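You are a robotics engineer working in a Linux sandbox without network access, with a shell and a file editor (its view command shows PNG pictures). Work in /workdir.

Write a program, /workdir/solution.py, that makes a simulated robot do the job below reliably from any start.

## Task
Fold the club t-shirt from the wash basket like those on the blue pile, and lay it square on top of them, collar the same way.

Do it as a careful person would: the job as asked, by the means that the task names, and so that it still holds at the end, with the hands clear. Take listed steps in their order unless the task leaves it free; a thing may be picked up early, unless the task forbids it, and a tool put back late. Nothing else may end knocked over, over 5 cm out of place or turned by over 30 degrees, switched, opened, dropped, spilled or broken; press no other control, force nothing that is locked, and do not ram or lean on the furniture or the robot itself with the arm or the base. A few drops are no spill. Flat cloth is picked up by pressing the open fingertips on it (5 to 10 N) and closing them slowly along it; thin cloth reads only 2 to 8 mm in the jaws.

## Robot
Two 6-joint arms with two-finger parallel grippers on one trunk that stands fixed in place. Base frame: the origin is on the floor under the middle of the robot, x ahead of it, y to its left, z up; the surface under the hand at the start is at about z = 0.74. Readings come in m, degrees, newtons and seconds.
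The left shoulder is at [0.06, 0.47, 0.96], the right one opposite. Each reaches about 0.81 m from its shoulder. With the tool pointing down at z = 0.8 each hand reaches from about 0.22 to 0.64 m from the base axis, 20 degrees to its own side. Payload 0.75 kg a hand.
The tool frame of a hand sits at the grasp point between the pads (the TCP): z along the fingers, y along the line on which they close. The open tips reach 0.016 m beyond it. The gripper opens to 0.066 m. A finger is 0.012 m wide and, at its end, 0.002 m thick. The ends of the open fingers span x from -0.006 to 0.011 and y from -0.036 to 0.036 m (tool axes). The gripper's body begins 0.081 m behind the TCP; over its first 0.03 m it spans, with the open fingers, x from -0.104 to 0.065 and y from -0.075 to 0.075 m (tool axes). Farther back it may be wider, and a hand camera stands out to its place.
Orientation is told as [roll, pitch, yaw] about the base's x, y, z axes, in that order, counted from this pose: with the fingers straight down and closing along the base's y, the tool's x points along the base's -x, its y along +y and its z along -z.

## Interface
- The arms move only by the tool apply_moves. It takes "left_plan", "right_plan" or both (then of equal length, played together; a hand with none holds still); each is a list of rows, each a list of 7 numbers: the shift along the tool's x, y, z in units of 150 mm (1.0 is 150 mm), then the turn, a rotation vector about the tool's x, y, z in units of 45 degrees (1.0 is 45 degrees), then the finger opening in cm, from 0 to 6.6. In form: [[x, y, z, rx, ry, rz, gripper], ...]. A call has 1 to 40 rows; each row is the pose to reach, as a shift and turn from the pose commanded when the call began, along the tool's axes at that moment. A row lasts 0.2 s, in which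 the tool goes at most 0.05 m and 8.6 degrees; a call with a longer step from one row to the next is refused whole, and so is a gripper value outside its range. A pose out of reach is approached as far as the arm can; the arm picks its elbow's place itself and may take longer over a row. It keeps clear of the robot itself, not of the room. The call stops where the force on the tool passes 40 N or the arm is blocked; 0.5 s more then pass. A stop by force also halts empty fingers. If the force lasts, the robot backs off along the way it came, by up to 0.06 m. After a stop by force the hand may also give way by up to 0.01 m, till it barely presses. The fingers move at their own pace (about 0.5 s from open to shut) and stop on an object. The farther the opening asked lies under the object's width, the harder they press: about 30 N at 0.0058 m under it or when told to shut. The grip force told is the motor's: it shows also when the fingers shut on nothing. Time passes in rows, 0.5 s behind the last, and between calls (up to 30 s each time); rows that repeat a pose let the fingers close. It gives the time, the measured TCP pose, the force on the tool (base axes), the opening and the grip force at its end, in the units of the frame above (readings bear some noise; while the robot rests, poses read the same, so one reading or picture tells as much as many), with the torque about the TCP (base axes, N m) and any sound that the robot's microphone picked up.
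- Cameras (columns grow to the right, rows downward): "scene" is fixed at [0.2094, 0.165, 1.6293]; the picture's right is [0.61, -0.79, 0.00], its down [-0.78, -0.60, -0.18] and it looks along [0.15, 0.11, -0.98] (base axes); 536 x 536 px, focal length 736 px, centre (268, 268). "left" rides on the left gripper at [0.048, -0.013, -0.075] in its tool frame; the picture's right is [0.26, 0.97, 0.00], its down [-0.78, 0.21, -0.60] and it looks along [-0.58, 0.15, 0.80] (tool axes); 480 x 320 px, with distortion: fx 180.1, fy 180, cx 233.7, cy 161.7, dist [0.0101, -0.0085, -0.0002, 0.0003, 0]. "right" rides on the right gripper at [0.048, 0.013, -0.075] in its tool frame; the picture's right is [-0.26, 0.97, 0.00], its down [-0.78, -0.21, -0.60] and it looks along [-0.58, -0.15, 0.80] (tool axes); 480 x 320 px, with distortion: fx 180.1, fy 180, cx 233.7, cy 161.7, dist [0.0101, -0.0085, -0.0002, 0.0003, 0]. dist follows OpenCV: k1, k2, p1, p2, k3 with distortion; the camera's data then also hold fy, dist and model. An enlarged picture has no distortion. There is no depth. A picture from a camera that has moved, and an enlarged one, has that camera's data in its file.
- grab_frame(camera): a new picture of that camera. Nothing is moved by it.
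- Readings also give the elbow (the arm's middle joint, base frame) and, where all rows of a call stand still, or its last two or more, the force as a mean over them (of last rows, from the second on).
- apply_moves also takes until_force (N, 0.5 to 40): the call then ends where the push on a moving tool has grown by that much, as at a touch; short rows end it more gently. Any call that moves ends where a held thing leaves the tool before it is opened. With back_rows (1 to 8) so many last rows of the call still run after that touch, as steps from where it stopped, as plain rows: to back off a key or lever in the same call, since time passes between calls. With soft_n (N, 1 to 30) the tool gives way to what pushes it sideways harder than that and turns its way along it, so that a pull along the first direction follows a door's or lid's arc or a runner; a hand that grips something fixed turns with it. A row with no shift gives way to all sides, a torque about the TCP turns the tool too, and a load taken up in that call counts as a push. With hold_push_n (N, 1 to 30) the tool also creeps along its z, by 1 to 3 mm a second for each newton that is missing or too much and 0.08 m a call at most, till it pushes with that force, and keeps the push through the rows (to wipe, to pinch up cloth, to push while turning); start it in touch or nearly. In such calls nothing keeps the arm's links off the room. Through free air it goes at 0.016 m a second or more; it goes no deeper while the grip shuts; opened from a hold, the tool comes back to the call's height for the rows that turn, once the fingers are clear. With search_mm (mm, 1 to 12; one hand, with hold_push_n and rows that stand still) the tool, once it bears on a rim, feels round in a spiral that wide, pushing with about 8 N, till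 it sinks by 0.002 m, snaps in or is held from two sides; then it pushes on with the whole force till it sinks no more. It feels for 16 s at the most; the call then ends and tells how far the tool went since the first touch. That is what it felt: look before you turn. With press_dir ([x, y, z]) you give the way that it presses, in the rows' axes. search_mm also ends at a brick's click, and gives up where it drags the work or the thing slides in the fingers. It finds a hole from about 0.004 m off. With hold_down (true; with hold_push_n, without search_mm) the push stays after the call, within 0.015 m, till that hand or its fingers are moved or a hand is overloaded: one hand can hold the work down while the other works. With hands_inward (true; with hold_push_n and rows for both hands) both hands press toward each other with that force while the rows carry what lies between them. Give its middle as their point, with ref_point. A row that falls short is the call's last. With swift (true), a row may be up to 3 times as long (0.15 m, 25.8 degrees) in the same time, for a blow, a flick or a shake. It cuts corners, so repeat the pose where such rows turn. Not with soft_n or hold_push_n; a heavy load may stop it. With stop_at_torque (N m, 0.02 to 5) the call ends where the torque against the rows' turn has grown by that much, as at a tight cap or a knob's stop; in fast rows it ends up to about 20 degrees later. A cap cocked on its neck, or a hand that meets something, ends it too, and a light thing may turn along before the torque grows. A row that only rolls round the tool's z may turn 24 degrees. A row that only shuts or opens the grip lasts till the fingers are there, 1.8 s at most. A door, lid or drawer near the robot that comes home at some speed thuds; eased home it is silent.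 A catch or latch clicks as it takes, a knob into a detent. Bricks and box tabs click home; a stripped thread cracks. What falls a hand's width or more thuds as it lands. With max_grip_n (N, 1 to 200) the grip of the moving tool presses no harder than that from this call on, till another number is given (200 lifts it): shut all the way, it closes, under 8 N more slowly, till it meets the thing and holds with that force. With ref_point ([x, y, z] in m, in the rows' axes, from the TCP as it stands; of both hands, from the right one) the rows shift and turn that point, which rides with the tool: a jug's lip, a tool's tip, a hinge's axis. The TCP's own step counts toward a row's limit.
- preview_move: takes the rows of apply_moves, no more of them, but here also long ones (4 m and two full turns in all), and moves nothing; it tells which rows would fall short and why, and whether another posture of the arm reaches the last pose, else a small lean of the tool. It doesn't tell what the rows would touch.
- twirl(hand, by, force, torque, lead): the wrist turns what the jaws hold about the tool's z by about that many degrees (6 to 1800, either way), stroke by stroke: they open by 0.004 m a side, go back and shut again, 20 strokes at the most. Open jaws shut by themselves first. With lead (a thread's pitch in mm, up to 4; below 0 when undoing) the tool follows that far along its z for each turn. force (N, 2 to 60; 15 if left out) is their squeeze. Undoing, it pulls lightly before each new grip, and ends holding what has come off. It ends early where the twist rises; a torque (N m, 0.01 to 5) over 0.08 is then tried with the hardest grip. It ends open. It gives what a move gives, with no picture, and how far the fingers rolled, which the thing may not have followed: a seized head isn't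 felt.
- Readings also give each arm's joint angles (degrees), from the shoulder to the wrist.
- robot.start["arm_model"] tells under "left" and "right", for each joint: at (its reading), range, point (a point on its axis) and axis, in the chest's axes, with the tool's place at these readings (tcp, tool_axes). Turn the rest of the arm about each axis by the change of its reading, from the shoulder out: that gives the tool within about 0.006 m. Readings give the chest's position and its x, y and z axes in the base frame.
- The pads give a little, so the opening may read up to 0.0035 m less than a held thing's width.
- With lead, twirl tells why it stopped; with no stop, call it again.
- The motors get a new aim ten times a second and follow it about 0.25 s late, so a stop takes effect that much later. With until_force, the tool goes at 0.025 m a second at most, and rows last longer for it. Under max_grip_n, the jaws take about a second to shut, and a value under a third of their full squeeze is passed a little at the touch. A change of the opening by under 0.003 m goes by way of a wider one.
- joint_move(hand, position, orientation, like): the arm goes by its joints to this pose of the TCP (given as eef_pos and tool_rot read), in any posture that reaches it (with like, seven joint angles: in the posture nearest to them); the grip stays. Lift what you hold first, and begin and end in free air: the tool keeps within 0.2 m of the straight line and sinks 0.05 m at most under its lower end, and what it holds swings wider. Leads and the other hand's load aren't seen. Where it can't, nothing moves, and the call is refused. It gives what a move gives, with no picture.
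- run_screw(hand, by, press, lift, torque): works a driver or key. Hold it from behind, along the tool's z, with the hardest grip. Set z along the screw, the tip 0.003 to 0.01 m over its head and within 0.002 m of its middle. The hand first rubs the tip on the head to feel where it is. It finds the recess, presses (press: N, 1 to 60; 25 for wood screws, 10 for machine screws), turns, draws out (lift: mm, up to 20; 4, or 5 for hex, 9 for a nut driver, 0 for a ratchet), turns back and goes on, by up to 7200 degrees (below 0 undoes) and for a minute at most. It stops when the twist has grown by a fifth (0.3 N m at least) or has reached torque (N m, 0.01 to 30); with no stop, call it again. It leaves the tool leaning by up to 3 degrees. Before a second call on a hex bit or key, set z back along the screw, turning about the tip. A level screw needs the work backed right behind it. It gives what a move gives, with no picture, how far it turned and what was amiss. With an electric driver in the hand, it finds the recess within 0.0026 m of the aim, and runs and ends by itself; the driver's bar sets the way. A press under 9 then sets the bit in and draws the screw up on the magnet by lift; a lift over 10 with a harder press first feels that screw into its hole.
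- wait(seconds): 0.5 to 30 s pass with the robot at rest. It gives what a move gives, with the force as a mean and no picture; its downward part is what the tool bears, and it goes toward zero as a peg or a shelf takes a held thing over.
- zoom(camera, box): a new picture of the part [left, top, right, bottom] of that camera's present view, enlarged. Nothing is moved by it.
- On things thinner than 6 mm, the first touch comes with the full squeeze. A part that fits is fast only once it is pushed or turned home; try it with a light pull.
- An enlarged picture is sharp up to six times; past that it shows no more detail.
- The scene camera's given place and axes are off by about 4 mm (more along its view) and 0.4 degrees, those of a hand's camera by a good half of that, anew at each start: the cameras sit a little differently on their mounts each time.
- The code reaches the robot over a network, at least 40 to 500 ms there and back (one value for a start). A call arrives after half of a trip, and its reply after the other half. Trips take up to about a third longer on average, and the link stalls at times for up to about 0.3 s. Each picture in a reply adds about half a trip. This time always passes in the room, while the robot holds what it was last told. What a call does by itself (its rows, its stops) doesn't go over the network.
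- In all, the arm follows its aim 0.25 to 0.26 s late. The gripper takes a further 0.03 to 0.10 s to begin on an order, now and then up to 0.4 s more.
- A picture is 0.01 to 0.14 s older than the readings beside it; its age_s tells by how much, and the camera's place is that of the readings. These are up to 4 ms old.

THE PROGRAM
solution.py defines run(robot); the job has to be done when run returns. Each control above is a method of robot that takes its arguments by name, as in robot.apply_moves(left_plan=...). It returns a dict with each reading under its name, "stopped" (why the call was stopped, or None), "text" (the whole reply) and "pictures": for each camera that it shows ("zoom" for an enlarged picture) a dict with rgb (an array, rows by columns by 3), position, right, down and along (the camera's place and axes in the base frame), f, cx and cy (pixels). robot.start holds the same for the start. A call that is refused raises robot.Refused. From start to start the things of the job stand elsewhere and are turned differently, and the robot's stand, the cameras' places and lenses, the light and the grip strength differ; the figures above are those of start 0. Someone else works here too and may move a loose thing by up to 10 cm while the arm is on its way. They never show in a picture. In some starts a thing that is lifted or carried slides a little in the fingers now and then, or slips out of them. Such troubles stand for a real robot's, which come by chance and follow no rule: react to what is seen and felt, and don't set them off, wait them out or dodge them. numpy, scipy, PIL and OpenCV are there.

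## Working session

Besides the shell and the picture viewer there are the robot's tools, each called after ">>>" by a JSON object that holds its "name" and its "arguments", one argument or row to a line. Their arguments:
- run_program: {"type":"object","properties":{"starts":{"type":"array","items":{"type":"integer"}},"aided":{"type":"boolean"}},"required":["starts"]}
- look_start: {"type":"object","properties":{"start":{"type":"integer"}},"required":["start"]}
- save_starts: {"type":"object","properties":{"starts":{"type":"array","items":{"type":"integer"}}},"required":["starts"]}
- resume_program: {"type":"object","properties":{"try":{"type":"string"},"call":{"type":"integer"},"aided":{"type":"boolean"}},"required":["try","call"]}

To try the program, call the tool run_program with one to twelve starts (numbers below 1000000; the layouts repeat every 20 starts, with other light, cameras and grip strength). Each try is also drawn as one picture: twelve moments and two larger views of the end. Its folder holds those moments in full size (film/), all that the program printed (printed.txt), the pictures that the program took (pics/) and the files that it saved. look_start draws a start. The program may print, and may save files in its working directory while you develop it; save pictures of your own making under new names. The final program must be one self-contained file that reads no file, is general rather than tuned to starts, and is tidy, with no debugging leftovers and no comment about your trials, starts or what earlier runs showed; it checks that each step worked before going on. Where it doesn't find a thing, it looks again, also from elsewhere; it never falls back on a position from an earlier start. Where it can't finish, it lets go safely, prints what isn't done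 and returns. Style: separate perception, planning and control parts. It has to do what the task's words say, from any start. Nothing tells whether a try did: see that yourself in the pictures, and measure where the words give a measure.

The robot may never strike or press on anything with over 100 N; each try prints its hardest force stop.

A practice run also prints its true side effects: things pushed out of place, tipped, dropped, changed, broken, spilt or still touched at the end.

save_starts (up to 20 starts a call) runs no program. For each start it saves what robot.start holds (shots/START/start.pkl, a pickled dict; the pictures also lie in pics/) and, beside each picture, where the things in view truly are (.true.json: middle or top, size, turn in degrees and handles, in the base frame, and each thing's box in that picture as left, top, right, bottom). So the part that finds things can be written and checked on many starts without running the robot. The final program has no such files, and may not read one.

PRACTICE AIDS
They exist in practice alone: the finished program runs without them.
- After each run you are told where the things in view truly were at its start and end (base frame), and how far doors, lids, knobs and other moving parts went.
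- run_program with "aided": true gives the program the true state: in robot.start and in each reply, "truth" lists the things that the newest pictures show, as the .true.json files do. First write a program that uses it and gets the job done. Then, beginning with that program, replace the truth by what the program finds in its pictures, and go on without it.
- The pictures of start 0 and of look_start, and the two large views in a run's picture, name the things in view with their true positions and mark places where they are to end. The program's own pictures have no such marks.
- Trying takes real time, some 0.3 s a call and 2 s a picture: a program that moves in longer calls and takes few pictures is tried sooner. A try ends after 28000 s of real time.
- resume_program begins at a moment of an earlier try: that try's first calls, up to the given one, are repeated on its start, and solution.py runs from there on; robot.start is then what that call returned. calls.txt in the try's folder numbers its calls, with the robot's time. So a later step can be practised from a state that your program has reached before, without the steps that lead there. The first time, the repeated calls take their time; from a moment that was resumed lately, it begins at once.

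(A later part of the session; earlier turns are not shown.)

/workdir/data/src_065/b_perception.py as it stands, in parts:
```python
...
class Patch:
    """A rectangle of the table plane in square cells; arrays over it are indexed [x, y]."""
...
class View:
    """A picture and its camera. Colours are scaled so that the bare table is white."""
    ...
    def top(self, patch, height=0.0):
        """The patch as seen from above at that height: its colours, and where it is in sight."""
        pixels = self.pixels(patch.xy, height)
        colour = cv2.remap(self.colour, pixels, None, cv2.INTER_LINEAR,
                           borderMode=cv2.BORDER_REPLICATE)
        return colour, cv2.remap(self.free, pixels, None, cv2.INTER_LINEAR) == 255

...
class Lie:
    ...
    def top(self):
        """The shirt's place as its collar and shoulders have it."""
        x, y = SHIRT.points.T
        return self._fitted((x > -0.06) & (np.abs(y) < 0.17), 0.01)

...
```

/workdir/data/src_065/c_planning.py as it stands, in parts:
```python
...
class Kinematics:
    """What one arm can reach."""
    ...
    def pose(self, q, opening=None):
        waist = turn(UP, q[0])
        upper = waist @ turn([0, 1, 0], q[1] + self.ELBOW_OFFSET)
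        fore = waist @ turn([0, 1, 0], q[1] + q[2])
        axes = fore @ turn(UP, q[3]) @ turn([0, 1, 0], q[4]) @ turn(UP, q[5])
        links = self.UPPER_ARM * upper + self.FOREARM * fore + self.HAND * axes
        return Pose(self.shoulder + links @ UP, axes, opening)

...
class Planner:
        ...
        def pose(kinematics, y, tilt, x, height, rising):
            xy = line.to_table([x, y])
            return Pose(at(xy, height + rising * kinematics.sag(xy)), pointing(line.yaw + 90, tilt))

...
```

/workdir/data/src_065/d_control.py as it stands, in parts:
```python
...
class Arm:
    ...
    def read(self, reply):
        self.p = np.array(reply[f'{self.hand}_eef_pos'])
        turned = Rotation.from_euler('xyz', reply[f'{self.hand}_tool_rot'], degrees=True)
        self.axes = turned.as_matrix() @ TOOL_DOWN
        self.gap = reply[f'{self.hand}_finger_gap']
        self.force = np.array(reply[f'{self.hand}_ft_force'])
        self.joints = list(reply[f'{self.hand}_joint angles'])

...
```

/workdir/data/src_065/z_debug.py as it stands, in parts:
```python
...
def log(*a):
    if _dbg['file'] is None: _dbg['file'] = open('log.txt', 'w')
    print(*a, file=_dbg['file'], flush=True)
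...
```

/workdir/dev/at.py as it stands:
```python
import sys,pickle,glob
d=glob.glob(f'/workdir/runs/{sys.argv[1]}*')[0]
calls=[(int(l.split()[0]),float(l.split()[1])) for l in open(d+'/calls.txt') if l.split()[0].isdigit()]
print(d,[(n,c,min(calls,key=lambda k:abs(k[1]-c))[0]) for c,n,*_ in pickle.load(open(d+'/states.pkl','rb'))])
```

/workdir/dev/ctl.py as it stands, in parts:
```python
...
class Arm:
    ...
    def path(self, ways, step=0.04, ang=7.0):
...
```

```bash
cd /workdir && python3 dev/at.py 065_start270 && awk '/STEP fetch_pile/,0' runs/065_start270/log.txt | cut -c1-150 | grep -v "^register\|^TRUE\|^follow" | head -170
```

```text
/workdir/runs/065_start270 [('survey', 0, 1), ('park_basket', 6.5, 5), ('park_basket', 18.2, 14), ('park_basket', 36.1, 22), ('spread', 40.0, 23), ('spread', 60.7, 35), ('spread', 87.4, 50), ('spread', 113.6, 64), ('spread', 135.6, 78), ('spread', 160.7, 94), ('spread', 188.3, 108), ('spread', 219.0, 124), ('spread', 249.1, 140), ('spread', 274.2, 155), ('spread', 307.7, 171), ('halve', 337.3, 185), ('stage', 357.3, 199), ('stage', 380.2, 215), ('fetch_pile', 386.6, 220), ('stack', 455.9, 277), ('inspect', 479.6, 295), ('return_pile', 482.6, 296), ('inspect', 548.7, 356), ('tidy_up', 548.7, 356), ('return_basket', 548.7, 356), ('return_basket', 570.8, 372), ('return_basket', 584.7, 380)]
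STEP fetch_pile at 386.6
PILE seen [ 0.427 -0.679] 0.8 [0.431, -0.685, 0.75] -1
  394.4 r [ 0.429 -0.801  0.904] e[ 0  1 -3] F[ 0 -1  0] tilt 0 gap 65.6 q[ -42   32   74    0   74 -132] t2
  395.5 r [ 0.429 -0.801  0.834] e[-2  1 -1] F[0 0 0] tilt 0 gap 65.6 q[ -42   37   80    0   64 -132] t1
shift right [-0.016 -0.018] 0.017
  397.2 r [ 0.429 -0.819  0.788] e[ 0  3 -5] F[0 0 1] tilt 0 gap 65.6 q[ -43   44   77    0   60 -134] t1
  398.1 r [ 0.429 -0.819  0.774] e[ 0  2 -5] F[0 0 0] tilt 0 gap 65.6 q[ -43   45   77    0   58 -134] t1
  398.9 r [ 0.429 -0.819  0.764] e[ 0  2 -3] F[0 1 4] tilt 0 gap 65.6 q[ -43   46   77    0   57 -134] t0
  400.2 r [ 0.428 -0.769  0.764] e[ -9 -12  -4] F[ 2 -6  4] tilt 0 gap 65.6 q[ -41   41   88   -1   51 -130] t1
  401.2 r [ 0.439 -0.726  0.766] e[-8 -9 -7] F[ 1 -4  3] tilt 0 gap 65.6 q[ -35   38   93   -1   49 -133] t1
  402.3 r [ 0.436 -0.683  0.769] e[ -6  -5 -10] F[ 3 -2  2] tilt 0 gap 65.6 q[ -30   35  100    0   46 -134] t2
  403.4 r [ 0.426 -0.642  0.772] e[ -5  -1 -11] F[ 2 -2  0] tilt 0 gap 65.6 q[ -26   31  107    0   43 -129] t1
  404.4 r [ 0.416 -0.601  0.773] e[-4 -2 -8] F[ 2 -2 -1] tilt 0 gap 65.6 q[ -21   28  114    0   40 -124] t1
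  405.5 r [ 0.395 -0.561  0.77 ] e[-3 -4 -6] F[ 2 -2  0] tilt 0 gap 65.6 q[ -16   24  121    0   36 -111] t2
  406.6 r [ 0.397 -0.586  0.768] e[-6  5 -4] F[-2  1  1] tilt 0 gap 65.6 q[ -18   24  120    0   36 -113] t1
  408.1 r [ 0.397 -0.586  0.908] e[ -7   5 -12] F[ 0  0 -1] tilt 0 gap 65.6 q[ -18    8  114    0   61 -114] t1
  411.9 r [ 0.312 -0.412  1.466] e[ 6 -1 -7] F[ 0  0 -2] tilt 65 gap 65.6 q[ 13 -14  34  -1  96 163] t2
PILE seen [ 0.404 -0.469] -1.2 [0.433, -0.688, 0.771] 1 [0.431, -0.685, 0.75] -1
NOTE push err [17  1] -6.2
  417.6 r [ 0.402 -0.592  0.904] e[1 3 0] F[0 0 0] tilt 0 gap 65.6 q[ -19    8  111    0   62 -112] t3
  418.7 r [ 0.402 -0.592  0.834] e[0 1 0] F[0 0 0] tilt 0 gap 65.6 q[ -19   16  116    0   49 -112] t1
shift right [-0.02  -0.018] 0.028
  420.4 r [ 0.402 -0.61   0.787] e[ 0  2 -2] F[0 1 1] tilt 0 gap 65.6 q[ -22   23  116    0   41 -115] t1
  421.2 r [ 0.402 -0.61   0.773] e[ 0  1 -2] F[1 0 1] tilt 0 gap 65.6 q[ -22   25  116    0   39 -115] t0
  422.1 r [ 0.402 -0.61   0.763] e[-1  1 -2] F[0 0 1] tilt 0 gap 65.6 q[ -22   27  116    0   38 -115] t1
  423.2 r [ 0.402 -0.56   0.763] e[-3 -2 -7] F[ 2 -1  0] tilt 0 gap 65.6 q[ -15   26  119   -1   36 -108] t1
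  424.2 r [ 0.414 -0.516  0.768] e[ -7  -1 -10] F[ 0 -1  0] tilt 0 gap 65.6 q[  -8   26  119    0   36 -109] t2
  425.3 r [ 0.416 -0.473  0.771] e[-4 -3 -8] F[ 1 -1  0] tilt 0 gap 65.6 q[  -1   25  119    0   37 -109] t2
  426.3 r [ 0.405 -0.431  0.769] e[-2 -5 -7] F[ 2 -1  2] tilt 0 gap 65.6 q[   6   24  121    0   36 -102] t1
  427.4 r [ 0.395 -0.39   0.768] e[-2 -6 -6] F[2 0 2] tilt 0 gap 65.6 q[ 13  24 122   0  35 -95] t1
  428.6 r [ 0.374 -0.35   0.767] e[-1 -6 -6] F[ 2 -1  0] tilt 0 gap 65.6 q[ 20  23 124   0  34 -79] t1
  429.6 r [ 0.376 -0.375  0.767] e[-4  0 -6] F[ 1  1 -1] tilt 0 gap 65.6 q[ 17  23 125   0  34 -82] t1
  431.1 r [ 0.376 -0.375  0.907] e[ -7  -1 -10] F[0 0 0] tilt 0 gap 65.6 q[ 17   3 119   0  60 -83] t1
  434.2 r [ 0.109 -0.275  1.459] e[-1  3 -6] F[ 0  0 -3] tilt 61 gap 65.6 q[ 79 -20  35  -3 105 142] t2
PILE seen [ 0.369 -0.259] 3.9 [0.41, -0.465, 0.771] -2 [0.405, -0.474, 0.75] -2
NOTE push err [3 0] -1.1
  439.1 r [ 0.377 -0.381  0.904] e[-1  2 -1] F[0 0 0] tilt 0 gap 65.6 q[ 16   2 119   0  59 -82] t3
  440.1 r [ 0.377 -0.381  0.834] e[-2  1 -1] F[0 0 0] tilt 0 gap 65.6 q[ 16  11 124   0  46 -83] t1
shift right [-0.012 -0.02 ] 0.018
  442.0 r [ 0.377 -0.401  0.788] e[-1  2 -1] F[0 1 1] tilt 0 gap 65.6 q[ 13  18 126   0  37 -86] t1
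  442.9 r [ 0.377 -0.401  0.774] e[-1  2 -1] F[1 0 2] tilt 0 gap 65.6 q[ 13  20 126   0  34 -86] t1
  443.7 r [ 0.377 -0.401  0.764] e[-1  2 -1] F[0 1 1] tilt 0 gap 65.6 q[ 13  22 126   0  32 -86] t1
  445.0 r [ 0.375 -0.349  0.762] e[-6 -5 -4] F[-2 -1  2] tilt 0 gap 65.6 q[ 21  23 125   0  33 -78] t1
  446.1 r [ 0.376 -0.306  0.765] e[-5 -7 -4] F[-2 -2  3] tilt 0 gap 65.6 q[ 27  25 120   0  36 -75] t2
  447.1 r [ 0.37  -0.263  0.765] e[-3 -7 -3] F[-1 -2  3] tilt 0 gap 65.6 q[ 33  27 116   0  38 -69] t2
  448.2 r [ 0.365 -0.22   0.764] e[-2 -8 -2] F[-2 -3  4] tilt 0 gap 65.6 q[ 39  29 111   0  41 -63] t2
  449.3 r [ 0.36  -0.176  0.766] e[-1 -8 -4] F[-1 -2  2] tilt 0 gap 65.6 q[ 44  32 104   0  44 -58] t2
  450.4 r [ 0.343 -0.134  0.767] e[-2 -8 -5] F[-2 -3  2] tilt 0 gap 65.6 q[ 50  35  99   0  47 -44] t2
  451.5 r [ 0.343 -0.159  0.768] e[ -5  -3 -12] F[1 2 0] tilt 0 gap 65.6 q[ 48  34 103   0  45 -45] t2
  452.9 r [ 0.343 -0.159  0.908] e[ -6  -5 -15] F[ 1  0 -2] tilt 0 gap 65.6 q[ 48  19  98   0  66 -45] t1
  455.9 r [ 0.109 -0.275  1.459] e[ 3  1 -1] F[-1 -1 -4] tilt 61 gap 65.6 q[ 68 -18  30   7 108 140] t2
PILE seen [ 0.352 -0.047] -1.7 [0.375, -0.254, 0.771] 3 [0.374, -0.259, 0.75] 3
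NOTE push err [ 6 -4] 0.1
STEP stack at 455.9
NOTE rel [258   1] -0.5
PILE seen [ 0.352 -0.047] -1.8 [0.375, -0.254, 0.771] 3 [0.374, -0.259, 0.75] 3
  463.3 l [0.523 0.012 0.882] e[ -2   7 -12] F[-3  3  0] tilt 28 gap 40.1 q[ 40  52  48  17  59 -38] t3
  463.3 r [ 0.518 -0.114  0.882] e[ -6  -7 -12] F[-2  0  0] tilt 28 gap 39.4 q[ 32  36  77  21  48 -47] t3
  464.3 l [0.523 0.012 0.812] e[-1  5 -6] F[0 0 1] tilt 28 gap 40.1 q[ 40  57  51  18  51 -41] t1
  464.3 r [ 0.518 -0.114  0.812] e[-2 -5 -4] F[0 0 0] tilt 28 gap 39.4 q[ 32  42  80  25  39 -52] t1
shift left [-0.004 -0.002] 0.018
shift right [-0.01   0.004] 0.034
  466.0 l [0.52  0.005 0.779] e[ -4   6 -10] F[-3  2  2] tilt 28 gap 40.1 q[ 41  60  51  19  48 -42] t6
  466.0 r [ 0.51  -0.105  0.777] e[ 0 -5 -5] F[2 0 1] tilt 28 gap 39.4 q[ 34  46  80  27  34 -54] t6
  467.1 l [0.523 0.004 0.767] e[-2  3 -3] F[-3  3  6] tilt 28 gap 40.1 q[ 41  62  49  19  47 -42] t27
  467.1 r [ 0.509 -0.106  0.757] e[ 3 -2  4] F[-1  0  8] tilt 28 gap 39.4 q[ 34  47  80  29  32 -56] t27
  468.0 l [0.523 0.004 0.764] e[-1  2  0] F[-3  3  9] tilt 28 gap 39.8 q[ 41  62  48  20  47 -42] t11
  473.6 l [0.523 0.004 0.764] e[ 1  3 -2] F[-2  2  6] tilt 28 gap 7.5 q[ 41  63  48  20  47 -42] t75
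  473.6 r [ 0.509 -0.106  0.757] e[1 0 3] F[1 1 8] tilt 28 gap 6.8 q[ 34  47  81  30  31 -57] t75
  475.3 l [0.44  0.014 0.894] e[ -5  -1 -23] F[ 3 -4 -1] tilt 28 gap 7.1 q[ 47  38  73  16  47 -34] t20
  475.3 r [ 0.43  -0.112  0.889] e[ -4   0 -17] F[1 3 0] tilt 28 gap 6.5 q[ 39  24  97  22  38 -45] t20
  477.7 l [0.246 0.02  0.818] e[-2 -2 -1] F[ 0 -4  1] tilt 28 gap 7.1 q[ 67  26 110   9  17 -13] t23
  477.7 r [ 0.236 -0.106  0.816] e[-1 -1  0] F[0 3 1] tilt 24 gap 6.5 q[ 63  15 126   9  15 -13] t23
  479.6 l [0.235 0.03  0.938] e[ -5   3 -19] F[ 0 -1  0] tilt 28 gap 40.5 q[ 68  12 107   4  36  -7] t23
  479.6 r [ 0.224 -0.116  0.936] e[ -4  -7 -13] F[ 0  0 -1] tilt 24 gap 40.5 q[ 64  -2 122   3  38  -7] t23
STEP inspect at 479.6
  482.6 l [0.25 0.6  1.07] e[ 2  1 -4] F[1 1 0] tilt 0 gap 36.4 q[-34 -23 112   0  92  -5] t3
  482.6 r [ 0.109 -0.275  1.459] e[-1  1  0] F[ 1 -1 -3] tilt 61 gap 66.0 q[ 79 -17  28  -3 109 142] t3
FOLDED |top [ 0.34  -0.048] -3.1|L 0.210 W 0.178 b 0.005 d 0.010|em [6 7] 1 wr 0.0 TRUE [[0.405, -0.04, 0.792], [0.397, -0.082, 0.789], [0.375, 0.008,
PILE [0.358, -0.041, 0.771] -2 [0.354, -0.05, 0.75] -2
NOTE on pile [-12.   7.]
NOTE wrong length 1.0
STEP return_pile at 482.6
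PILE seen [ 0.342 -0.049] -3.3 [0.358, -0.041, 0.771] -2 [0.354, -0.05, 0.75] -2
  490.4 l [0.349 0.074 0.935] e[ -2   4 -12] F[-2  1  0] tilt 24 gap 66.0 q[ 47  19  93  21  54 -57] t1
  491.5 l [0.349 0.074 0.865] e[ 2  2 -5] F[ 0 -1  1] tilt 24 gap 66.0 q[ 47  25  98  25  43 -62] t1
shift left [-0.024  0.03 ] 0.098
  493.6 l [0.349 0.104 0.793] e[-3  1 -4] F[ 0 -1  0] tilt 24 gap 66.0 q[ 44  30 106  34  33 -76] t1
  494.5 l [0.349 0.104 0.779] e[-3  1 -4] F[0 1 1] tilt 24 gap 66.0 q[ 44  32 106  36  31 -79] t0
  495.3 l [0.349 0.104 0.769] e[-3  1 -4] F[1 0 1] tilt 24 gap 66.0 q[ 44  33 106  38  30 -80] t0
  496.6 l [0.347 0.042 0.766] e[-3  9 -9] F[-2  3  3] tilt 24 gap 66.0 q[ 50  40  96  32  32 -68] t2
  497.7 l [0.334 0.004 0.771] e[ -4   9 -11] F[-1  2  1] tilt 24 gap 66.0 q[ 55  41  91  24  30 -48] t8
  498.8 l [ 0.327 -0.036  0.773] e[ -4   7 -11] F[-1  2  1] tilt 24 gap 66.0 q[ 60  45  83  13  31 -26] t8
  499.9 l [ 0.336 -0.072  0.774] e[ -1  10 -14] F[-1  3  0] tilt 24 gap 66.0 q[ 61  51  71  10  37 -22] t6
  500.9 l [ 0.357 -0.107  0.776] e[ -5   8 -15] F[-2  4  1] tilt 24 gap 66.0 q[ 60  61  50  13  50 -32] t6
  502.0 l [ 0.355 -0.083  0.777] e[ -9   2 -19] F[ 2 -4  2] tilt 24 gap 66.0 q[ 59  57  60  15  45 -35] t2
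  503.6 l [ 0.355 -0.083  0.917] e[ -6   6 -32] F[ 1  0 -1] tilt 24 gap 66.0 q[ 59  47  53  12  62 -30] t1
  506.4 l [0.25 0.6  1.07] e[ 2  0 -5] F[0 1 1] tilt 0 gap 36.0 q[-34 -24 112   0  92  -5] t1
PILE seen [ 0.37  -0.199] 4.7 [0.358, -0.041, 0.771] -2 [0.354, -0.05, 0.75] -2
NOTE push err [ 6 -2] -0.3
  510.4 r [ 0.36  -0.077  0.935] e[-1 -1 -3] F[0 0 2] tilt 24 gap 66.0 q[ 58  46  46 -14 108 141] t1
  511.5 r [ 0.36  -0.077  0.865] e[ 0 -1 -2] F[1 0 0] tilt 24 gap 66.0 q[ 58  49  54 -14  98 144] t0
shift right [0.02 0.03] 0.145
  513.6 r [ 0.36  -0.047  0.79 ] e[ 0 -1 -4] F[-1  1  1] tilt 24 gap 66.0 q[ 60  63  42 -13  96 146] t1
  514.4 r [ 0.36  -0.047  0.776] e[ 0 -1 -5] F[0 0 1] tilt 24 gap 66.0 q[ 60  64  42 -13  94 146] t0
  515.3 r [ 0.36  -0.047  0.766] e[-1 -2 -4] F[0 0 5] tilt 24 gap 66.0 q[ 60  65  42 -13  94 147] t0
  516.6 r [ 0.363 -0.109  0.766] e[-14  15  -4] F[1 8 4] tilt 24 gap 66.0 q[ 58  52  68 -14  79 146] t2
  517.6 r [ 0.355 -0.151  0.767] e[-4  3 -5] F[1 3 6] tilt 24 gap 66.0 q[ 56  44  85 -19  69 142] t6
  518.7 r [ 0.364 -0.19   0.77 ] e[-5  1 -8] F[2 2 3] tilt 24 gap 66.0 q[ 52  41  93 -21  65 140] t5
  519.7 r [ 0.374 -0.228  0.773] e[-7  0 -9] F[ 2  3 -1] tilt 24 gap 66.0 q[ 48  37 100 -22  61 138] t5
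  520.8 r [ 0.384 -0.267  0.774] e[-6  0 -9] F[ 0  2 -1] tilt 24 gap 66.0 q[ 43  34 105 -25  57 136] t5
  521.9 r [ 0.393 -0.306  0.774] e[-5  2 -9] F[ 1  2 -1] tilt 24 gap 66.0 q[ 38  32 109 -27  53 133] t5
  522.9 r [ 0.414 -0.343  0.774] e[-7  1 -4] F[-2  0  1] tilt 24 gap 66.0 q[ 32  32 108 -27  55 134] t5
  524.0 r [ 0.412 -0.318  0.769] e[-5 -4 -4] F[-1 -2  1] tilt 24 gap 66.0 q[ 34  34 105 -25  57 136] t3
  525.4 r [ 0.412 -0.318  0.909] e[ -6  -4 -14] F[0 0 0] tilt 24 gap 66.0 q[ 34  19 100 -22  76 127] t1
  527.5 r [ 0.307 -0.391  1.466] e[  2   4 -10] F[-2  1 -2] tilt 65 gap 66.0 q[ 20 -16  37  -2  95 163] t1
PILE seen [ 0.402 -0.45 ] -2.1 [0.387, -0.189, 0.771] 4 [0.385, -0.19, 0.75] 4
NOTE push err [-20 -16] -7.1
  531.4 r [ 0.406 -0.327  0.935] e[-6 -1 -2] F[1 1 1] tilt 24 gap 66.0 q[ 33  14 100 -20  80 127] t1
  532.4 r [ 0.406 -0.327  0.865] e[-5 -1 -2] F[0 0 1] tilt 24 gap 66.0 q[ 33  21 105 -22  69 131] t0
shift right [0.03  0.028] 0.127
  534.5 r [ 0.406 -0.299  0.79 ] e[-2 -2 -1] F[0 0 2] tilt 24 gap 66.0 q[ 36  32 102 -22  62 137] t1
  535.4 r [ 0.406 -0.299  0.776] e[-2 -2 -1] F[1 0 1] tilt 24 gap 66.0 q[ 36  34 102 -23  60 138] t0
  536.3 r [ 0.406 -0.299  0.766] e[-3 -3 -2] F[0 0 0] tilt 24 gap 66.0 q[ 36  36 102 -23  59 138] t0
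  537.5 r [ 0.405 -0.359  0.764] e[-3 15 -3] F[2 6 4] tilt 24 gap 66.0 q[ 32  32 110 -27  52 136] t2
  538.6 r [ 0.392 -0.398  0.765] e[-2 12 -3] F[1 4 7] tilt 24 gap 66.0 q[ 28  28 120 -34  44 132] t8
  539.6 r [ 0.396 -0.436  0.768] e[-3  4 -7] F[1 1 0] tilt 24 gap 66.0 q[ 20  26 123 -38  41 128] t8
  540.7 r [ 0.401 -0.474  0.771] e[-5  3 -7] F[ 2  2 -1] tilt 24 gap 66.0 q[ 14  25 125 -40  39 125] t6
  541.8 r [ 0.406 -0.512  0.771] e[-5  3 -7] F[ 1  1 -1] tilt 24 gap 66.0 q[  7  25 125 -43  36 120] t5
  542.9 r [ 0.411 -0.549  0.771] e[-8  4 -7] F[ 1  1 -1] tilt 24 gap 66.0 q[  1  25 126 -45  34 116] t5
  543.9 r [ 0.426 -0.587  0.771] e[-7  4 -5] F[-2  0  1] tilt 24 gap 66.0 q[ -5  27 120 -42  37 113] t5
  545.0 r [ 0.425 -0.562  0.769] e[-5 -2 -4] F[-2 -1  1] tilt 24 gap 66.0 q[ -2  27 120 -41  38 115] t3
  546.4 r [ 0.425 -0.562  0.909] e[ -7  -1 -13] F[ 0  0 -2] tilt 24 gap 66.0 q[ -2  10 114 -28  58  98] t1
  548.7 r [ 0.313 -0.525  1.466] e[ 7  1 -6] F[ 0  1 -3] tilt 65 gap 66.0 q[-11 -14  34  -1  96 163] t1
PILE seen [ 0.421 -0.678] -3.9 [0.424, -0.443, 0.771] -4 [0.419, -0.448, 0.75] -4
NOTE push err [-5  0] -4.5
STEP inspect at 548.7
FOLDED |top [ 0.426 -0.676] -2.5|L 0.225 W 0.175 b 0.008 d 0.005|em [-2  7] -2 wr 0.0 TRUE [[0.492, -0.685, 0.792], [0.482, -0.726, 0.789], [0.463, -0
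PILE [0.424, -0.443, 0.771] -4 [0.419, -0.448, 0.75] -4
NOTE on pile [4. 8.]
NOTE fine
STEP tidy_up at 548.7
STEP return_basket at 548.7
  554.8 r [ 0.316 -0.508  1.466] e[ 4  0 -5] F[-1  0 -4] tilt 65 gap 66.0 q[ -7 -14  32  -1  97 163] t1
basket 0.58 Place(xy=array([ 0.693, -0.652]), yaw=-4)
  560.3 r [ 0.581 -0.644  0.912] e[-2  3 -6] F[0 0 0] tilt 0 gap 50.0 q[ -18   44   52    0   85 -104] t2
  561.4 r [ 0.581 -0.644  0.842] e[-4  3 -4] F[0 0 0] tilt 0 gap 50.0 q[ -18   47   60    0   74 -104] t0
  563.5 r [ 0.584 -0.647  0.786] e[-1  2  3] F[-3  0  9] tilt 0 gap 2.7 q[ -18   52   59    0   69 -105] t12
  568.9 r [ 0.351 -0.003  0.786] e[ 6 -5  0] F[ 1 -2  9] tilt 0 gap 2.7 q[ 57  52  60   0  68 -32] t11
  570.8 r [ 0.351 -0.003  0.906] e[  2  -5 -24] F[-1 -1 -1] tilt 0 gap 34.7 q[ 58  47  51   0  85 -32] t1
STEP return_basket at 570.8
  573.5 r [ 0.109 -0.275  1.459] e[ 2  2 -5] F[ 0  0 -2] tilt 61 gap 66.0 q[ 73 -20  34   3 106 141] t1
basket 0.31 Place(xy=array([ 0.469, -0.018]), yaw=-6)
  577.7 l [ 0.356 -0.006  0.912] e[-10   2 -11] F[-2  4  1] tilt 0 gap 50.0 q[ 59  47  46   0  88 -37] t1
  578.8 l [ 0.356 -0.006  0.842] e[-5  2 -5] F[0 0 0] tilt 0 gap 50.0 q[ 58  50  54   0  78 -37] t0
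  581.0 l [ 0.361 -0.008  0.787] e[-5  2 -7] F[-2 -1  4] tilt 0 gap 3.1 q[ 58  56  54   0  71 -38] t1
  582.9 l [0.343 0.122 0.787] e[-2 -1 -6] F[ 1 -2  5] tilt 0 gap 2.7 q[ 51  35  95   0  51 -49] t1
  584.7 l [0.343 0.122 0.907] e[ -5   2 -19] F[ 1  0 -1] tilt 0 gap 34.7 q[ 51  24  90   0  68 -49] t1
STEP return_basket at 584.7
  587.0 l [0.25 0.6  1.07] e[ 1  2 -3] F[2 1 1] tilt 0 gap 35.7 q[-34 -24 112   0  92  -5] t1
basket 0.44 Place(xy=array([0.454, 0.104]), yaw=-8)
END 587.0 []
```

```bash
cd /workdir && cat dev/ld.py && ls dev && cat dev/sub.py && sed -n 1,200p dev/mock2.py
```

```text
import sys,os,pickle,glob; sys.path.insert(0,'/workdir'); os.makedirs('/tmp/w',exist_ok=True); os.chdir('/tmp/w')
from solution import *
def load(f):
    d=pickle.load(open(f,'rb')); v=View.__new__(View); v.__dict__.update(d['view']); v.colour=np.float32(v.colour)
    return v,Table(d['table']['near'],d['table']['left']),d['truth']
X.txt
__pycache__
at.py
build.py
ctl.py
e2.py
e3.py
e4.py
e5.py
e6.py
ex.py
gaps.py
kin.py
ld.py
lg.sh
mkdata.py
mock.py
mock2.py
mont.py
pairs.py
rb.py
show.sh
side.py
sub.py
sum.py
t1.py
t10.py
t2.py
t3.py
t4.py
t5.py
t6.py
t7.py
t8.py
t9.py
tf.sh
top.py
tr.py
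vis.py
import glob
def sub(old,new,n=1):
    hits=[(f,open(f).read()) for f in glob.glob('/workdir/src/*.py')]; hits=[(f,s) for f,s in hits if old in s]
    assert sum(s.count(old) for f,s in hits)==n,(old[:70],[(f,s.count(old)) for f,s in hits])
    for f,s in hits: open(f,'w').write(s.replace(old,new))
def between(a,b,new):
    hits=[(f,open(f).read()) for f in glob.glob('/workdir/src/*.py')]; hits=[(f,s) for f,s in hits if a in s]
    assert len(hits)==1 and hits[0][1].count(a)==1,(a,len(hits))
    f,s=hits[0]; i=s.index(a); j=s.index(b,i+1) if b else len(s); open(f,'w').write(s[:i]+new+s[j:])
"""Offline dry run of solution.py with a scripted cloth and a flat renderer: mock2.py layout..."""
import sys, os, pickle, json, runpy, glob, traceback
sys.path.insert(0, '/workdir/dev')
from kin import *
S = runpy.run_path('/workdir/solution.py'); Place = S['Place']; A = np.array
TABS={0:(.23,.39),1:(.18,.34),2:(.23,.09),3:(.18,.14),4:(.18,.19),5:(.18,.24),6:(.23,.14),7:(.23,.09),8:(.18,.34),9:(.18,.24),10:(.23,.29),11:(.18,.14),12:(.23,.09),13:(.23,.14),14:(.18,.19),15:(.23,.09),16:(.18,.34),17:(.18,.34),18:(.23,.09),19:(.23,.29)}
class Mock:
    class Refused(Exception): pass
    def __init__(s, n):
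        s.start = pickle.load(open(f'/workdir/shots/{n}/start.pkl', 'rb')); s.near, s.end = TABS[n]
        b = [t for t in json.load(open(f'/workdir/shots/{n}/pics/000_scene.true.json'))['things'] if 'wash' in t['name']][0]
        s.basket = Place(A(b['centre'][:2]), b['yaw'] + 90); s.home = s.basket
        s.c = {h: [A(s.start[h + '_eef_pos']) + [0, 0, .006], TOOL_DOWN.copy(), 6.6] for h in ('left', 'right')}; s.t = 0; s.k = 0; s.onb = {}
        dy = min(s.end - .03, .12) - .06; sh = S['SHIRT_CORNERS']; fo = S['folded_outline']
        s.pile = Place(A([s.near + .203 + .1, s.end - .98]), 1); s.veer = float(os.environ.get('VEER', -5)); s.slip = 0; s.pile0 = s.pile; s.bad = int(os.environ.get('BAD', 0))
        s.states = [None, (A([(0.4,-.05),(.28,-.1),(.33,-.25),(.39,-.33),(.55,-.27)]), Place(A([0,dy]),0), 0), (A([(.35,.02),(.33,-.2),(.4,-.46),(.52,-.43),(.46,-.2)]), Place(A([0,dy]),0), 0),
            (A([p for p in sh if p[0] > -.2 or p[1] > 0]), Place(A([.583, -.307+dy]), -21), 1), (sh, Place(A([.56, -.396+dy]), -69), 1),
            (fo(.435, .18).points, Place(A([.335, -.375]), -102), 1), None, (fo(.253, .185).points, Place(A([.37, -.2]), -100), 1), (fo(.232, .185).points, s.pile.shifted(0, .04 * s.bad), 1)]
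    def reply(s):
        r = dict(s.start); r['clock'] = s.t; r['text'] = ''
        for h, (p, R, g) in s.c.items():
            r[h + '_eef_pos'] = p; r[h + '_tool_rot'] = to_rpy(R); r[h + '_finger_gap'] = max(g / 100, 0.007); r[h + '_ft_force'] = [0, 0, max(0, 2200 * (.759 + .012 * (s.k == 7 and abs(s.states[7][1].to_own(p[:2]) + [.11, 0]).max() < .12) + .054 * (s.k == 8 and abs(s.pile.to_own(p[:2])[1]) < .09) - p[2]))]
        return r
    def apply_moves(s, left_plan=None, right_plan=None, swift=False, **kw):
        adv = False; trk = {h: [s.c[h][:2]] for h in s.c}
        for h, pl in (('left', left_plan), ('right', right_plan)):
            if pl is None: continue
            assert len(pl) <= 40
            p0, R0, g = s.c[h]; a = A([[0] * 7] + pl); k = 3 if swift else 1
            assert np.linalg.norm(np.diff(a[:, :3], axis=0), axis=1).max() * .15 <= .05 * k, 'step'
            rs = Rot.from_rotvec(a[:, 3:6] * 45, degrees=True)
            assert np.degrees((rs[:-1].inv() * rs[1:]).magnitude()).max() <= 8.6 * k, 'turn'
            for i in range(1, len(a)):
                p, R, g = s.c[h]; q, Q, o = p0 + R0 @ a[i, :3] * .15, R0 @ rs[i].as_matrix(), a[i, 6]; assert 0 <= o <= 6.6
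                assert margin(ik(h, q, Q)) > 0, ('reach', h, q)
                d = np.degrees(np.arctan2(Q[1, 1], Q[0, 1]) - np.arctan2(R[1, 1], R[0, 1]))
                carry = lambda P: Place(Place(q[:2], d).to_table(P.xy - p[:2]), S['wrap'](P.yaw + d))
                if g > 0 and o == 0: s.onb[h] = p[2] > .77 and np.linalg.norm(s.basket.to_table([-.115, 0]) - q[:2]) < .03
                if g == 0 and s.onb.get(h): s.basket = carry(s.basket)
                if g == 0 and o > 0 and not s.onb.get(h): adv = True
                if g == o == 6.6 and p[2] < .78:
                    own = s.states[7][1].to_own(p[:2])
                    if s.k == 7 and -.23 < own[0] < 0 and abs(own[1]) < .09: s.states[7] = (s.states[7][0], carry(s.states[7][1]), 1)
                    own = s.pile.shifted(-.1015).to_own(q[:2]); yaw = S['wrap'](np.degrees(np.arctan2(Q[1, 1], Q[0, 1])) + s.veer, 180)
                    if abs(own[0]) < .06 and .04 < abs(own[1]) < .091:
                        c = s.pile.shifted(-.1015); c = Place(c.xy, yaw); own = c.to_own(q[:2]); s.pile = c.shifted(.1015, own[1] - .091 * np.sign(own[1])); s.slip = max(s.slip, abs(own[0]))
                        s.states[8] = (s.states[8][0], s.pile.shifted(0, .04 * s.bad), 1)
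                s.c[h] = [q, Q, o]; trk[h].append((q, Q))
            n = len(pl)
        HP = A([[0, y, z] for y in (-.03, .03) for z in (.01, -.04)] + [[x, y, z] for x, y in ((0, .07), (0, -.07), (-.1, 0), (-.05, 0), (.065, 0), (0, 0), (.03, .04), (.03, -.04), (-.03, .04), (-.03, -.04)) for z in (-.085, -.11)] + [[x, y, z] for x in (-.03, .03) for y in (-.03, .03) for z in (-.15, -.2)])
        for i in range(n + 1):
            P = [t[min(i, len(t) - 1)] for t in trk.values()]; a, b = [p + HP @ R.T for p, R in P]; d = np.linalg.norm(a[:, None] - b, axis=-1).min()
            if d < .055: print(f'  close {d:.3f} t {s.t:.0f} row {i} swift {swift}', P[0][0].round(2), P[1][0].round(2)); break
        s.k += adv; s.k += s.k == 6
        if s.k == 9: s.k = 1; s.states[1] = (.1 * A([S['heading'](a) for a in range(0, 360, 60)]), Place(A([.64, -.18]), 0), 0); s.bad = 0; s.states[7] = (s.states[7][0], Place(A([.37, -.2]), -100), 1); s.states[8] = (s.states[8][0], s.pile, 1)
        s.t += .2 * n + .7
        return s.reply()
    def render(s, c, W, H):
        u, v = np.meshgrid(np.arange(W) + .5, np.arange(H) + .5)
        d = (u - c['cx'])[..., None] / c['f'] * c['right'] + (v - c['cy'])[..., None] / c['f'] * c['down'] + c['along']
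        im = np.zeros((H, W, 3), np.uint8); im[:] = 50
        def paint(poly, h, col, w=0):
            xy = c['position'][:2] + d[..., :2] * ((.74 + h - c['position'][2]) / np.minimum(d[..., 2:], -1e-3))
            m = np.zeros((2200, 1200), np.uint8); P = np.int32((A(poly) + [0, 1.4]) * 1000)
            cv2.polylines(m, [P], True, 255, w) if w else cv2.fillPoly(m, [P], 255)
            im[cv2.remap(m, np.float32(((xy + [0, 1.4]) * 1000).clip(-9e3, 9e3)), None, 0) > 0] = col
        paint([(s.near, s.end), (s.near + .604, s.end), (s.near + .604, s.end - 1.2), (s.near, s.end - 1.2)], 0, (205, 195, 165))
        paint(s.basket.to_table(S['basket_rim']()), .06, (160, 150, 130)); paint(s.basket.to_table(S['basket_rim']()), .06, (235, 225, 200), 9)
        circ = A([S['heading'](a) for a in range(0, 360, 20)])
        def shirt(poly, P, logo, h):
            paint(P.to_table(poly), 0.003, (60, 90, 125)); paint(P.to_table(poly), h, (60, 90, 125))
            if logo: paint(P.to_table(S['EMBLEM'] + .036 * circ), h, (220, 210, 180)); paint(P.to_table(S['EMBLEM'] + [.014, .05] * circ), h, (200, 50, 45))
        shirt(S['folded_outline'](.229, .189).points, s.pile, 1, .04)
        shirt(*(s.states[s.k] or (.08 * circ, s.basket, 0)), (.06, .02, .02, .005, .005, .012, .012, .02, .06)[s.k])
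        return dict(c, rgb=cv2.GaussianBlur(im, (0, 0), .8))
    def cam(s, camera):
        if camera == 'scene': return {k: v for k, v in s.start['pictures']['scene'].items()}, 536, 536
        p, R, g = s.c[camera]; y = 1 if camera == 'right' else -1
        return dict(position=p + R @ [.048, .013 * y, -.075], right=R @ [-.256 * y, .967, 0], down=R @ [-.776, -.206 * y, -.596], along=R @ [-.576, -.153 * y, .803], f=180, cx=233.7, cy=161.7), 480, 320
    def grab_frame(s, camera): return dict(s.reply(), pictures={camera: s.render(*s.cam(camera))})
    def zoom(s, camera, box):
        c, W, H = s.cam(camera); assert 0 <= box[0] < box[2] <= W and 0 <= box[1] < box[3] <= H; k = W / (box[2] - box[0])
        return dict(s.reply(), pictures={'zoom': s.render(dict(c, f=c['f'] * k, cx=(c['cx'] - box[0]) * k, cy=(c['cy'] - box[1]) * k), W, H)})
    def joint_move(s, hand, position, orientation, like):
        s.c[hand][:2] = A(position), Rot.from_euler('xyz', orientation, degrees=True).as_matrix() @ TOOL_DOWN; return s.reply()
    def wait(s, **k): return s.reply()
for n in sys.argv[1:]:
    d = f'/tmp/mock{n}'; os.makedirs(d, exist_ok=True); os.chdir(d); [os.remove(f) for f in glob.glob('*')]
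    m = Mock(int(n))
    try: runpy.run_path('/workdir/solution.py')['run'](m); print(n, 'state', m.k, 'time', round(m.t), 'basket', (m.basket.xy - m.home.xy).round(3), 'pile', (m.pile.xy - m.pile0.xy).round(3), round(m.pile.yaw), 'slip', round(m.slip, 3))
    except Exception: print(n, traceback.format_exc()[-900:])
```

```bash
cd /workdir && cat > dev/ov.py <<'E'
import sys; sys.path.insert(0,'/workdir/dev')
from ld import *
k=Kinematics('right')
def view(q):
    p,R,_=k.pose(q)
    pic=dict(position=p+R@[.048,.013,-.075],right=R@[-.256,.967,0],down=R@[-.776,-.206,-.596],along=R@[-.576,-.153,.803],f=180,cx=233.7,cy=161.7,rgb=np.full((320,480,3),200))
    return View(pic,'right',6.6)
P=Patch((0.0,-0.9),(0.95,0.45),0.004)
ims=[]
for q in [(76,-19,32,0,106,142),(71,-19,32,0,104,136),(82,-19,32,0,106,150),(80,-19,32,0,108,146),(84,-19,32,0,104,156),(55,-14,32,0,97,163)]:
    v=view(q); _,seen=v.top(P,0.06); _,s0=v.top(P,0.0)
    im=np.ascontiguousarray(np.repeat((60+90*np.uint8(seen)+90*np.uint8(s0))[::-1,::-1,None],3,2))
    px=lambda p:(int(im.shape[1]-1-(p[1]-P.low[1])/P.cell),int(im.shape[0]-1-(p[0]-P.low[0])/P.cell))
    for near,left in((.18,.39),(.23,.09)): cv2.rectangle(im,px((near,left)),px((near+.6,left-1.2)),(0,160,0))
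    cv2.rectangle(im,px((.245,.045)),px((.475,-.145)),(255,0,0)); cv2.rectangle(im,px((.51,.04)),px((.76,-.14)),(0,0,255))
    cv2.circle(im,px(v.position),3,(0,0,0),-1); cv2.putText(im,str(q),(2,12),0,.4,(255,0,255))
    ims.append(im)
cv2.imwrite('/tmp/o.png',np.vstack([np.hstack(ims[:3]),np.hstack(ims[3:])]))
E
python3 dev/ov.py; grep -h "^register" runs/065_*/log.txt | cut -c1-60 | awk 'NR%25==0' | head -20
```

```text
register [-2.5 -3.9  1.4] own [-1.7  2.8 -3.5] {'near': (59,
register [0.7 2.9 1. ] own [ 0.9 -3.   0.4] {'near': (188, 0
register [0.9 2.6 1. ] own [ 1.1 -2.7  0.4] {'near': (187, 0
register [ 0.3 -3.5 -1.5] own [-0.1  3.8  0.1] {'near': (41,
register [-3.3 -0.9 -1.1] own [ 1.8  3.1 -0.3] {'near': (146
register [ 0.3 -3.4 -1.5] own [-0.1  3.8  0.2] {'near': (50,
register [ 4.1 -1.6  2.5] own [ 1.1 -4.9 -0.2] {'near': (163
register [3.7 0.2 2.4] own [ 1.2 -4.2 -0.4] {'near': (144, 0
register [-0.7 -2.8  4. ] own [ 0.8  1.1 -4.7] {'near': (154
```

View /tmp/o.png

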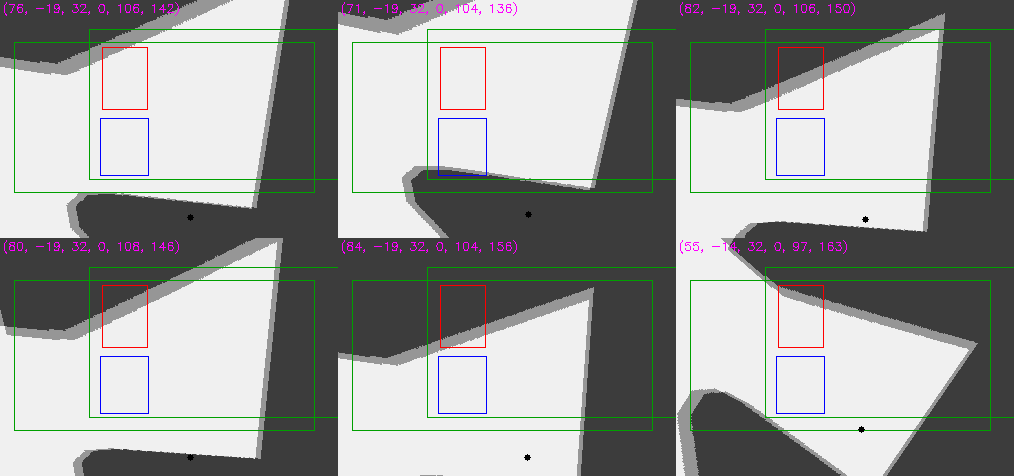

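```bash
cd /workdir && cat > dev/fin.py <<'E'
"""true offsets of the cloth on the pile at the first inspect: fin.py 065"""
import sys,re,glob,numpy as np
for f in sorted(sum((glob.glob(f'/workdir/runs/{r}_*/log.txt') for r in sys.argv[1:]),[])):
    L=open(f).read().splitlines(); step=None; prev=None; pk=None; rel=None; sh=[]
    for i,l in enumerate(L):
        if l.startswith('STEP'): prev,step=step,l.split()[1]
        if l.startswith('FOLDED |packet'): pk=(pk or '')+' '+re.search(r'L \S+ W \S+',l)[0]
        if l.startswith('FOLDED |strip'): pk=None
        if l.startswith('shift') and step=='stack': sh=(sh+[l.split('[')[1].split(']')[0].split()])[-2:]
        if l.startswith('PILE seen') and step=='stack': seen=l.split(']')[0][10:]
        if l.startswith('FOLDED |top') and prev=='stack' and 'box' in l:
            box=np.array(eval(l.split('box ')[1])); m=re.findall(r'\[(\S+), (\S+), (\S+)\] (\S+)',L[i+1])
            neck=np.array(eval(l.split('neck ')[1].split(' top')[0]))[:2]
            if not m: continue
            c=np.array(m[0][:2],float); a=np.radians(float(m[0][3])); R=np.array([[np.cos(a),np.sin(a)],[-np.sin(a),np.cos(a)]])
            o=(box-c)@R.T; xs=np.sort(o[:,0]); ys=np.sort(o[:,1])
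            print(f.split('/')[-2], 'near %+.0f far %+.0f right %+.0f left %+.0f'%tuple(1000*np.array([xs[:2].mean()+.1145,xs[2:].mean()-.1145,ys[:2].mean()+.0945,ys[2:].mean()-.0945])),'neck',((neck-c)@R.T*1000).round(),'top',l.split(' top ')[1].split()[0],'pile',m[0][:2],m[-1][:2],'seen',seen,'sh',sh,'|',pk,'|',re.search(r'L \S+ W \S+',l)[0])
E
python3 dev/fin.py 063 064 065
```

```text
063_start223 near +10 far -18 right +13 left -1 neck [101.  18.] top 0.817 pile ('0.361', '-0.048') ('0.361', '-0.065') seen [ 0.359 -0.053 sh [['-0.002', '-0.006'], ['0.004', '-0.002']] |  L 0.249 W 0.175 L 0.237 W 0.175 | L 0.226 W 0.197
065_start262 near -16 far -38 right +10 left +0 neck [88. -4.] top 0.819 pile ('0.35', '-0.05') ('0.353', '-0.06') seen [ 0.355 -0.057 sh [['-0.004', '0.012'], ['-0.004', '-0.004']] |  L 0.244 W 0.173 L 0.233 W 0.175 | L 0.100 W 0.184
065_start264 near -12 far -21 right +7 left -8 neck [104.   7.] top 0.814 pile ('0.349', '-0.045') ('0.346', '-0.055') seen [ 0.335 -0.056 sh [['0.004', '-0.008'], ['0.002', '0.01']] |  L 0.251 W 0.172 L 0.243 W 0.170 | L 0.222 W 0.175
065_start270 near -18 far -35 right +5 left -9 neck [85. 10.] top 0.815 pile ('0.358', '-0.041') ('0.354', '-0.05') seen [ 0.352 -0.047 sh [['-0.004', '-0.002'], ['-0.01', '0.004']] |  L 0.243 W 0.173 L 0.227 W 0.171 | L 0.210 W 0.178
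065_start273 near -11 far -29 right +1 left -9 neck [95.  1.] top 0.818 pile ('0.356', '-0.043') ('0.354', '-0.054') seen [ 0.351 -0.044 sh [['0.002', '-0.012'], ['0.002', '-0.004']] |  L 0.250 W 0.173 L 0.230 W 0.172 | L 0.214 W 0.174
```

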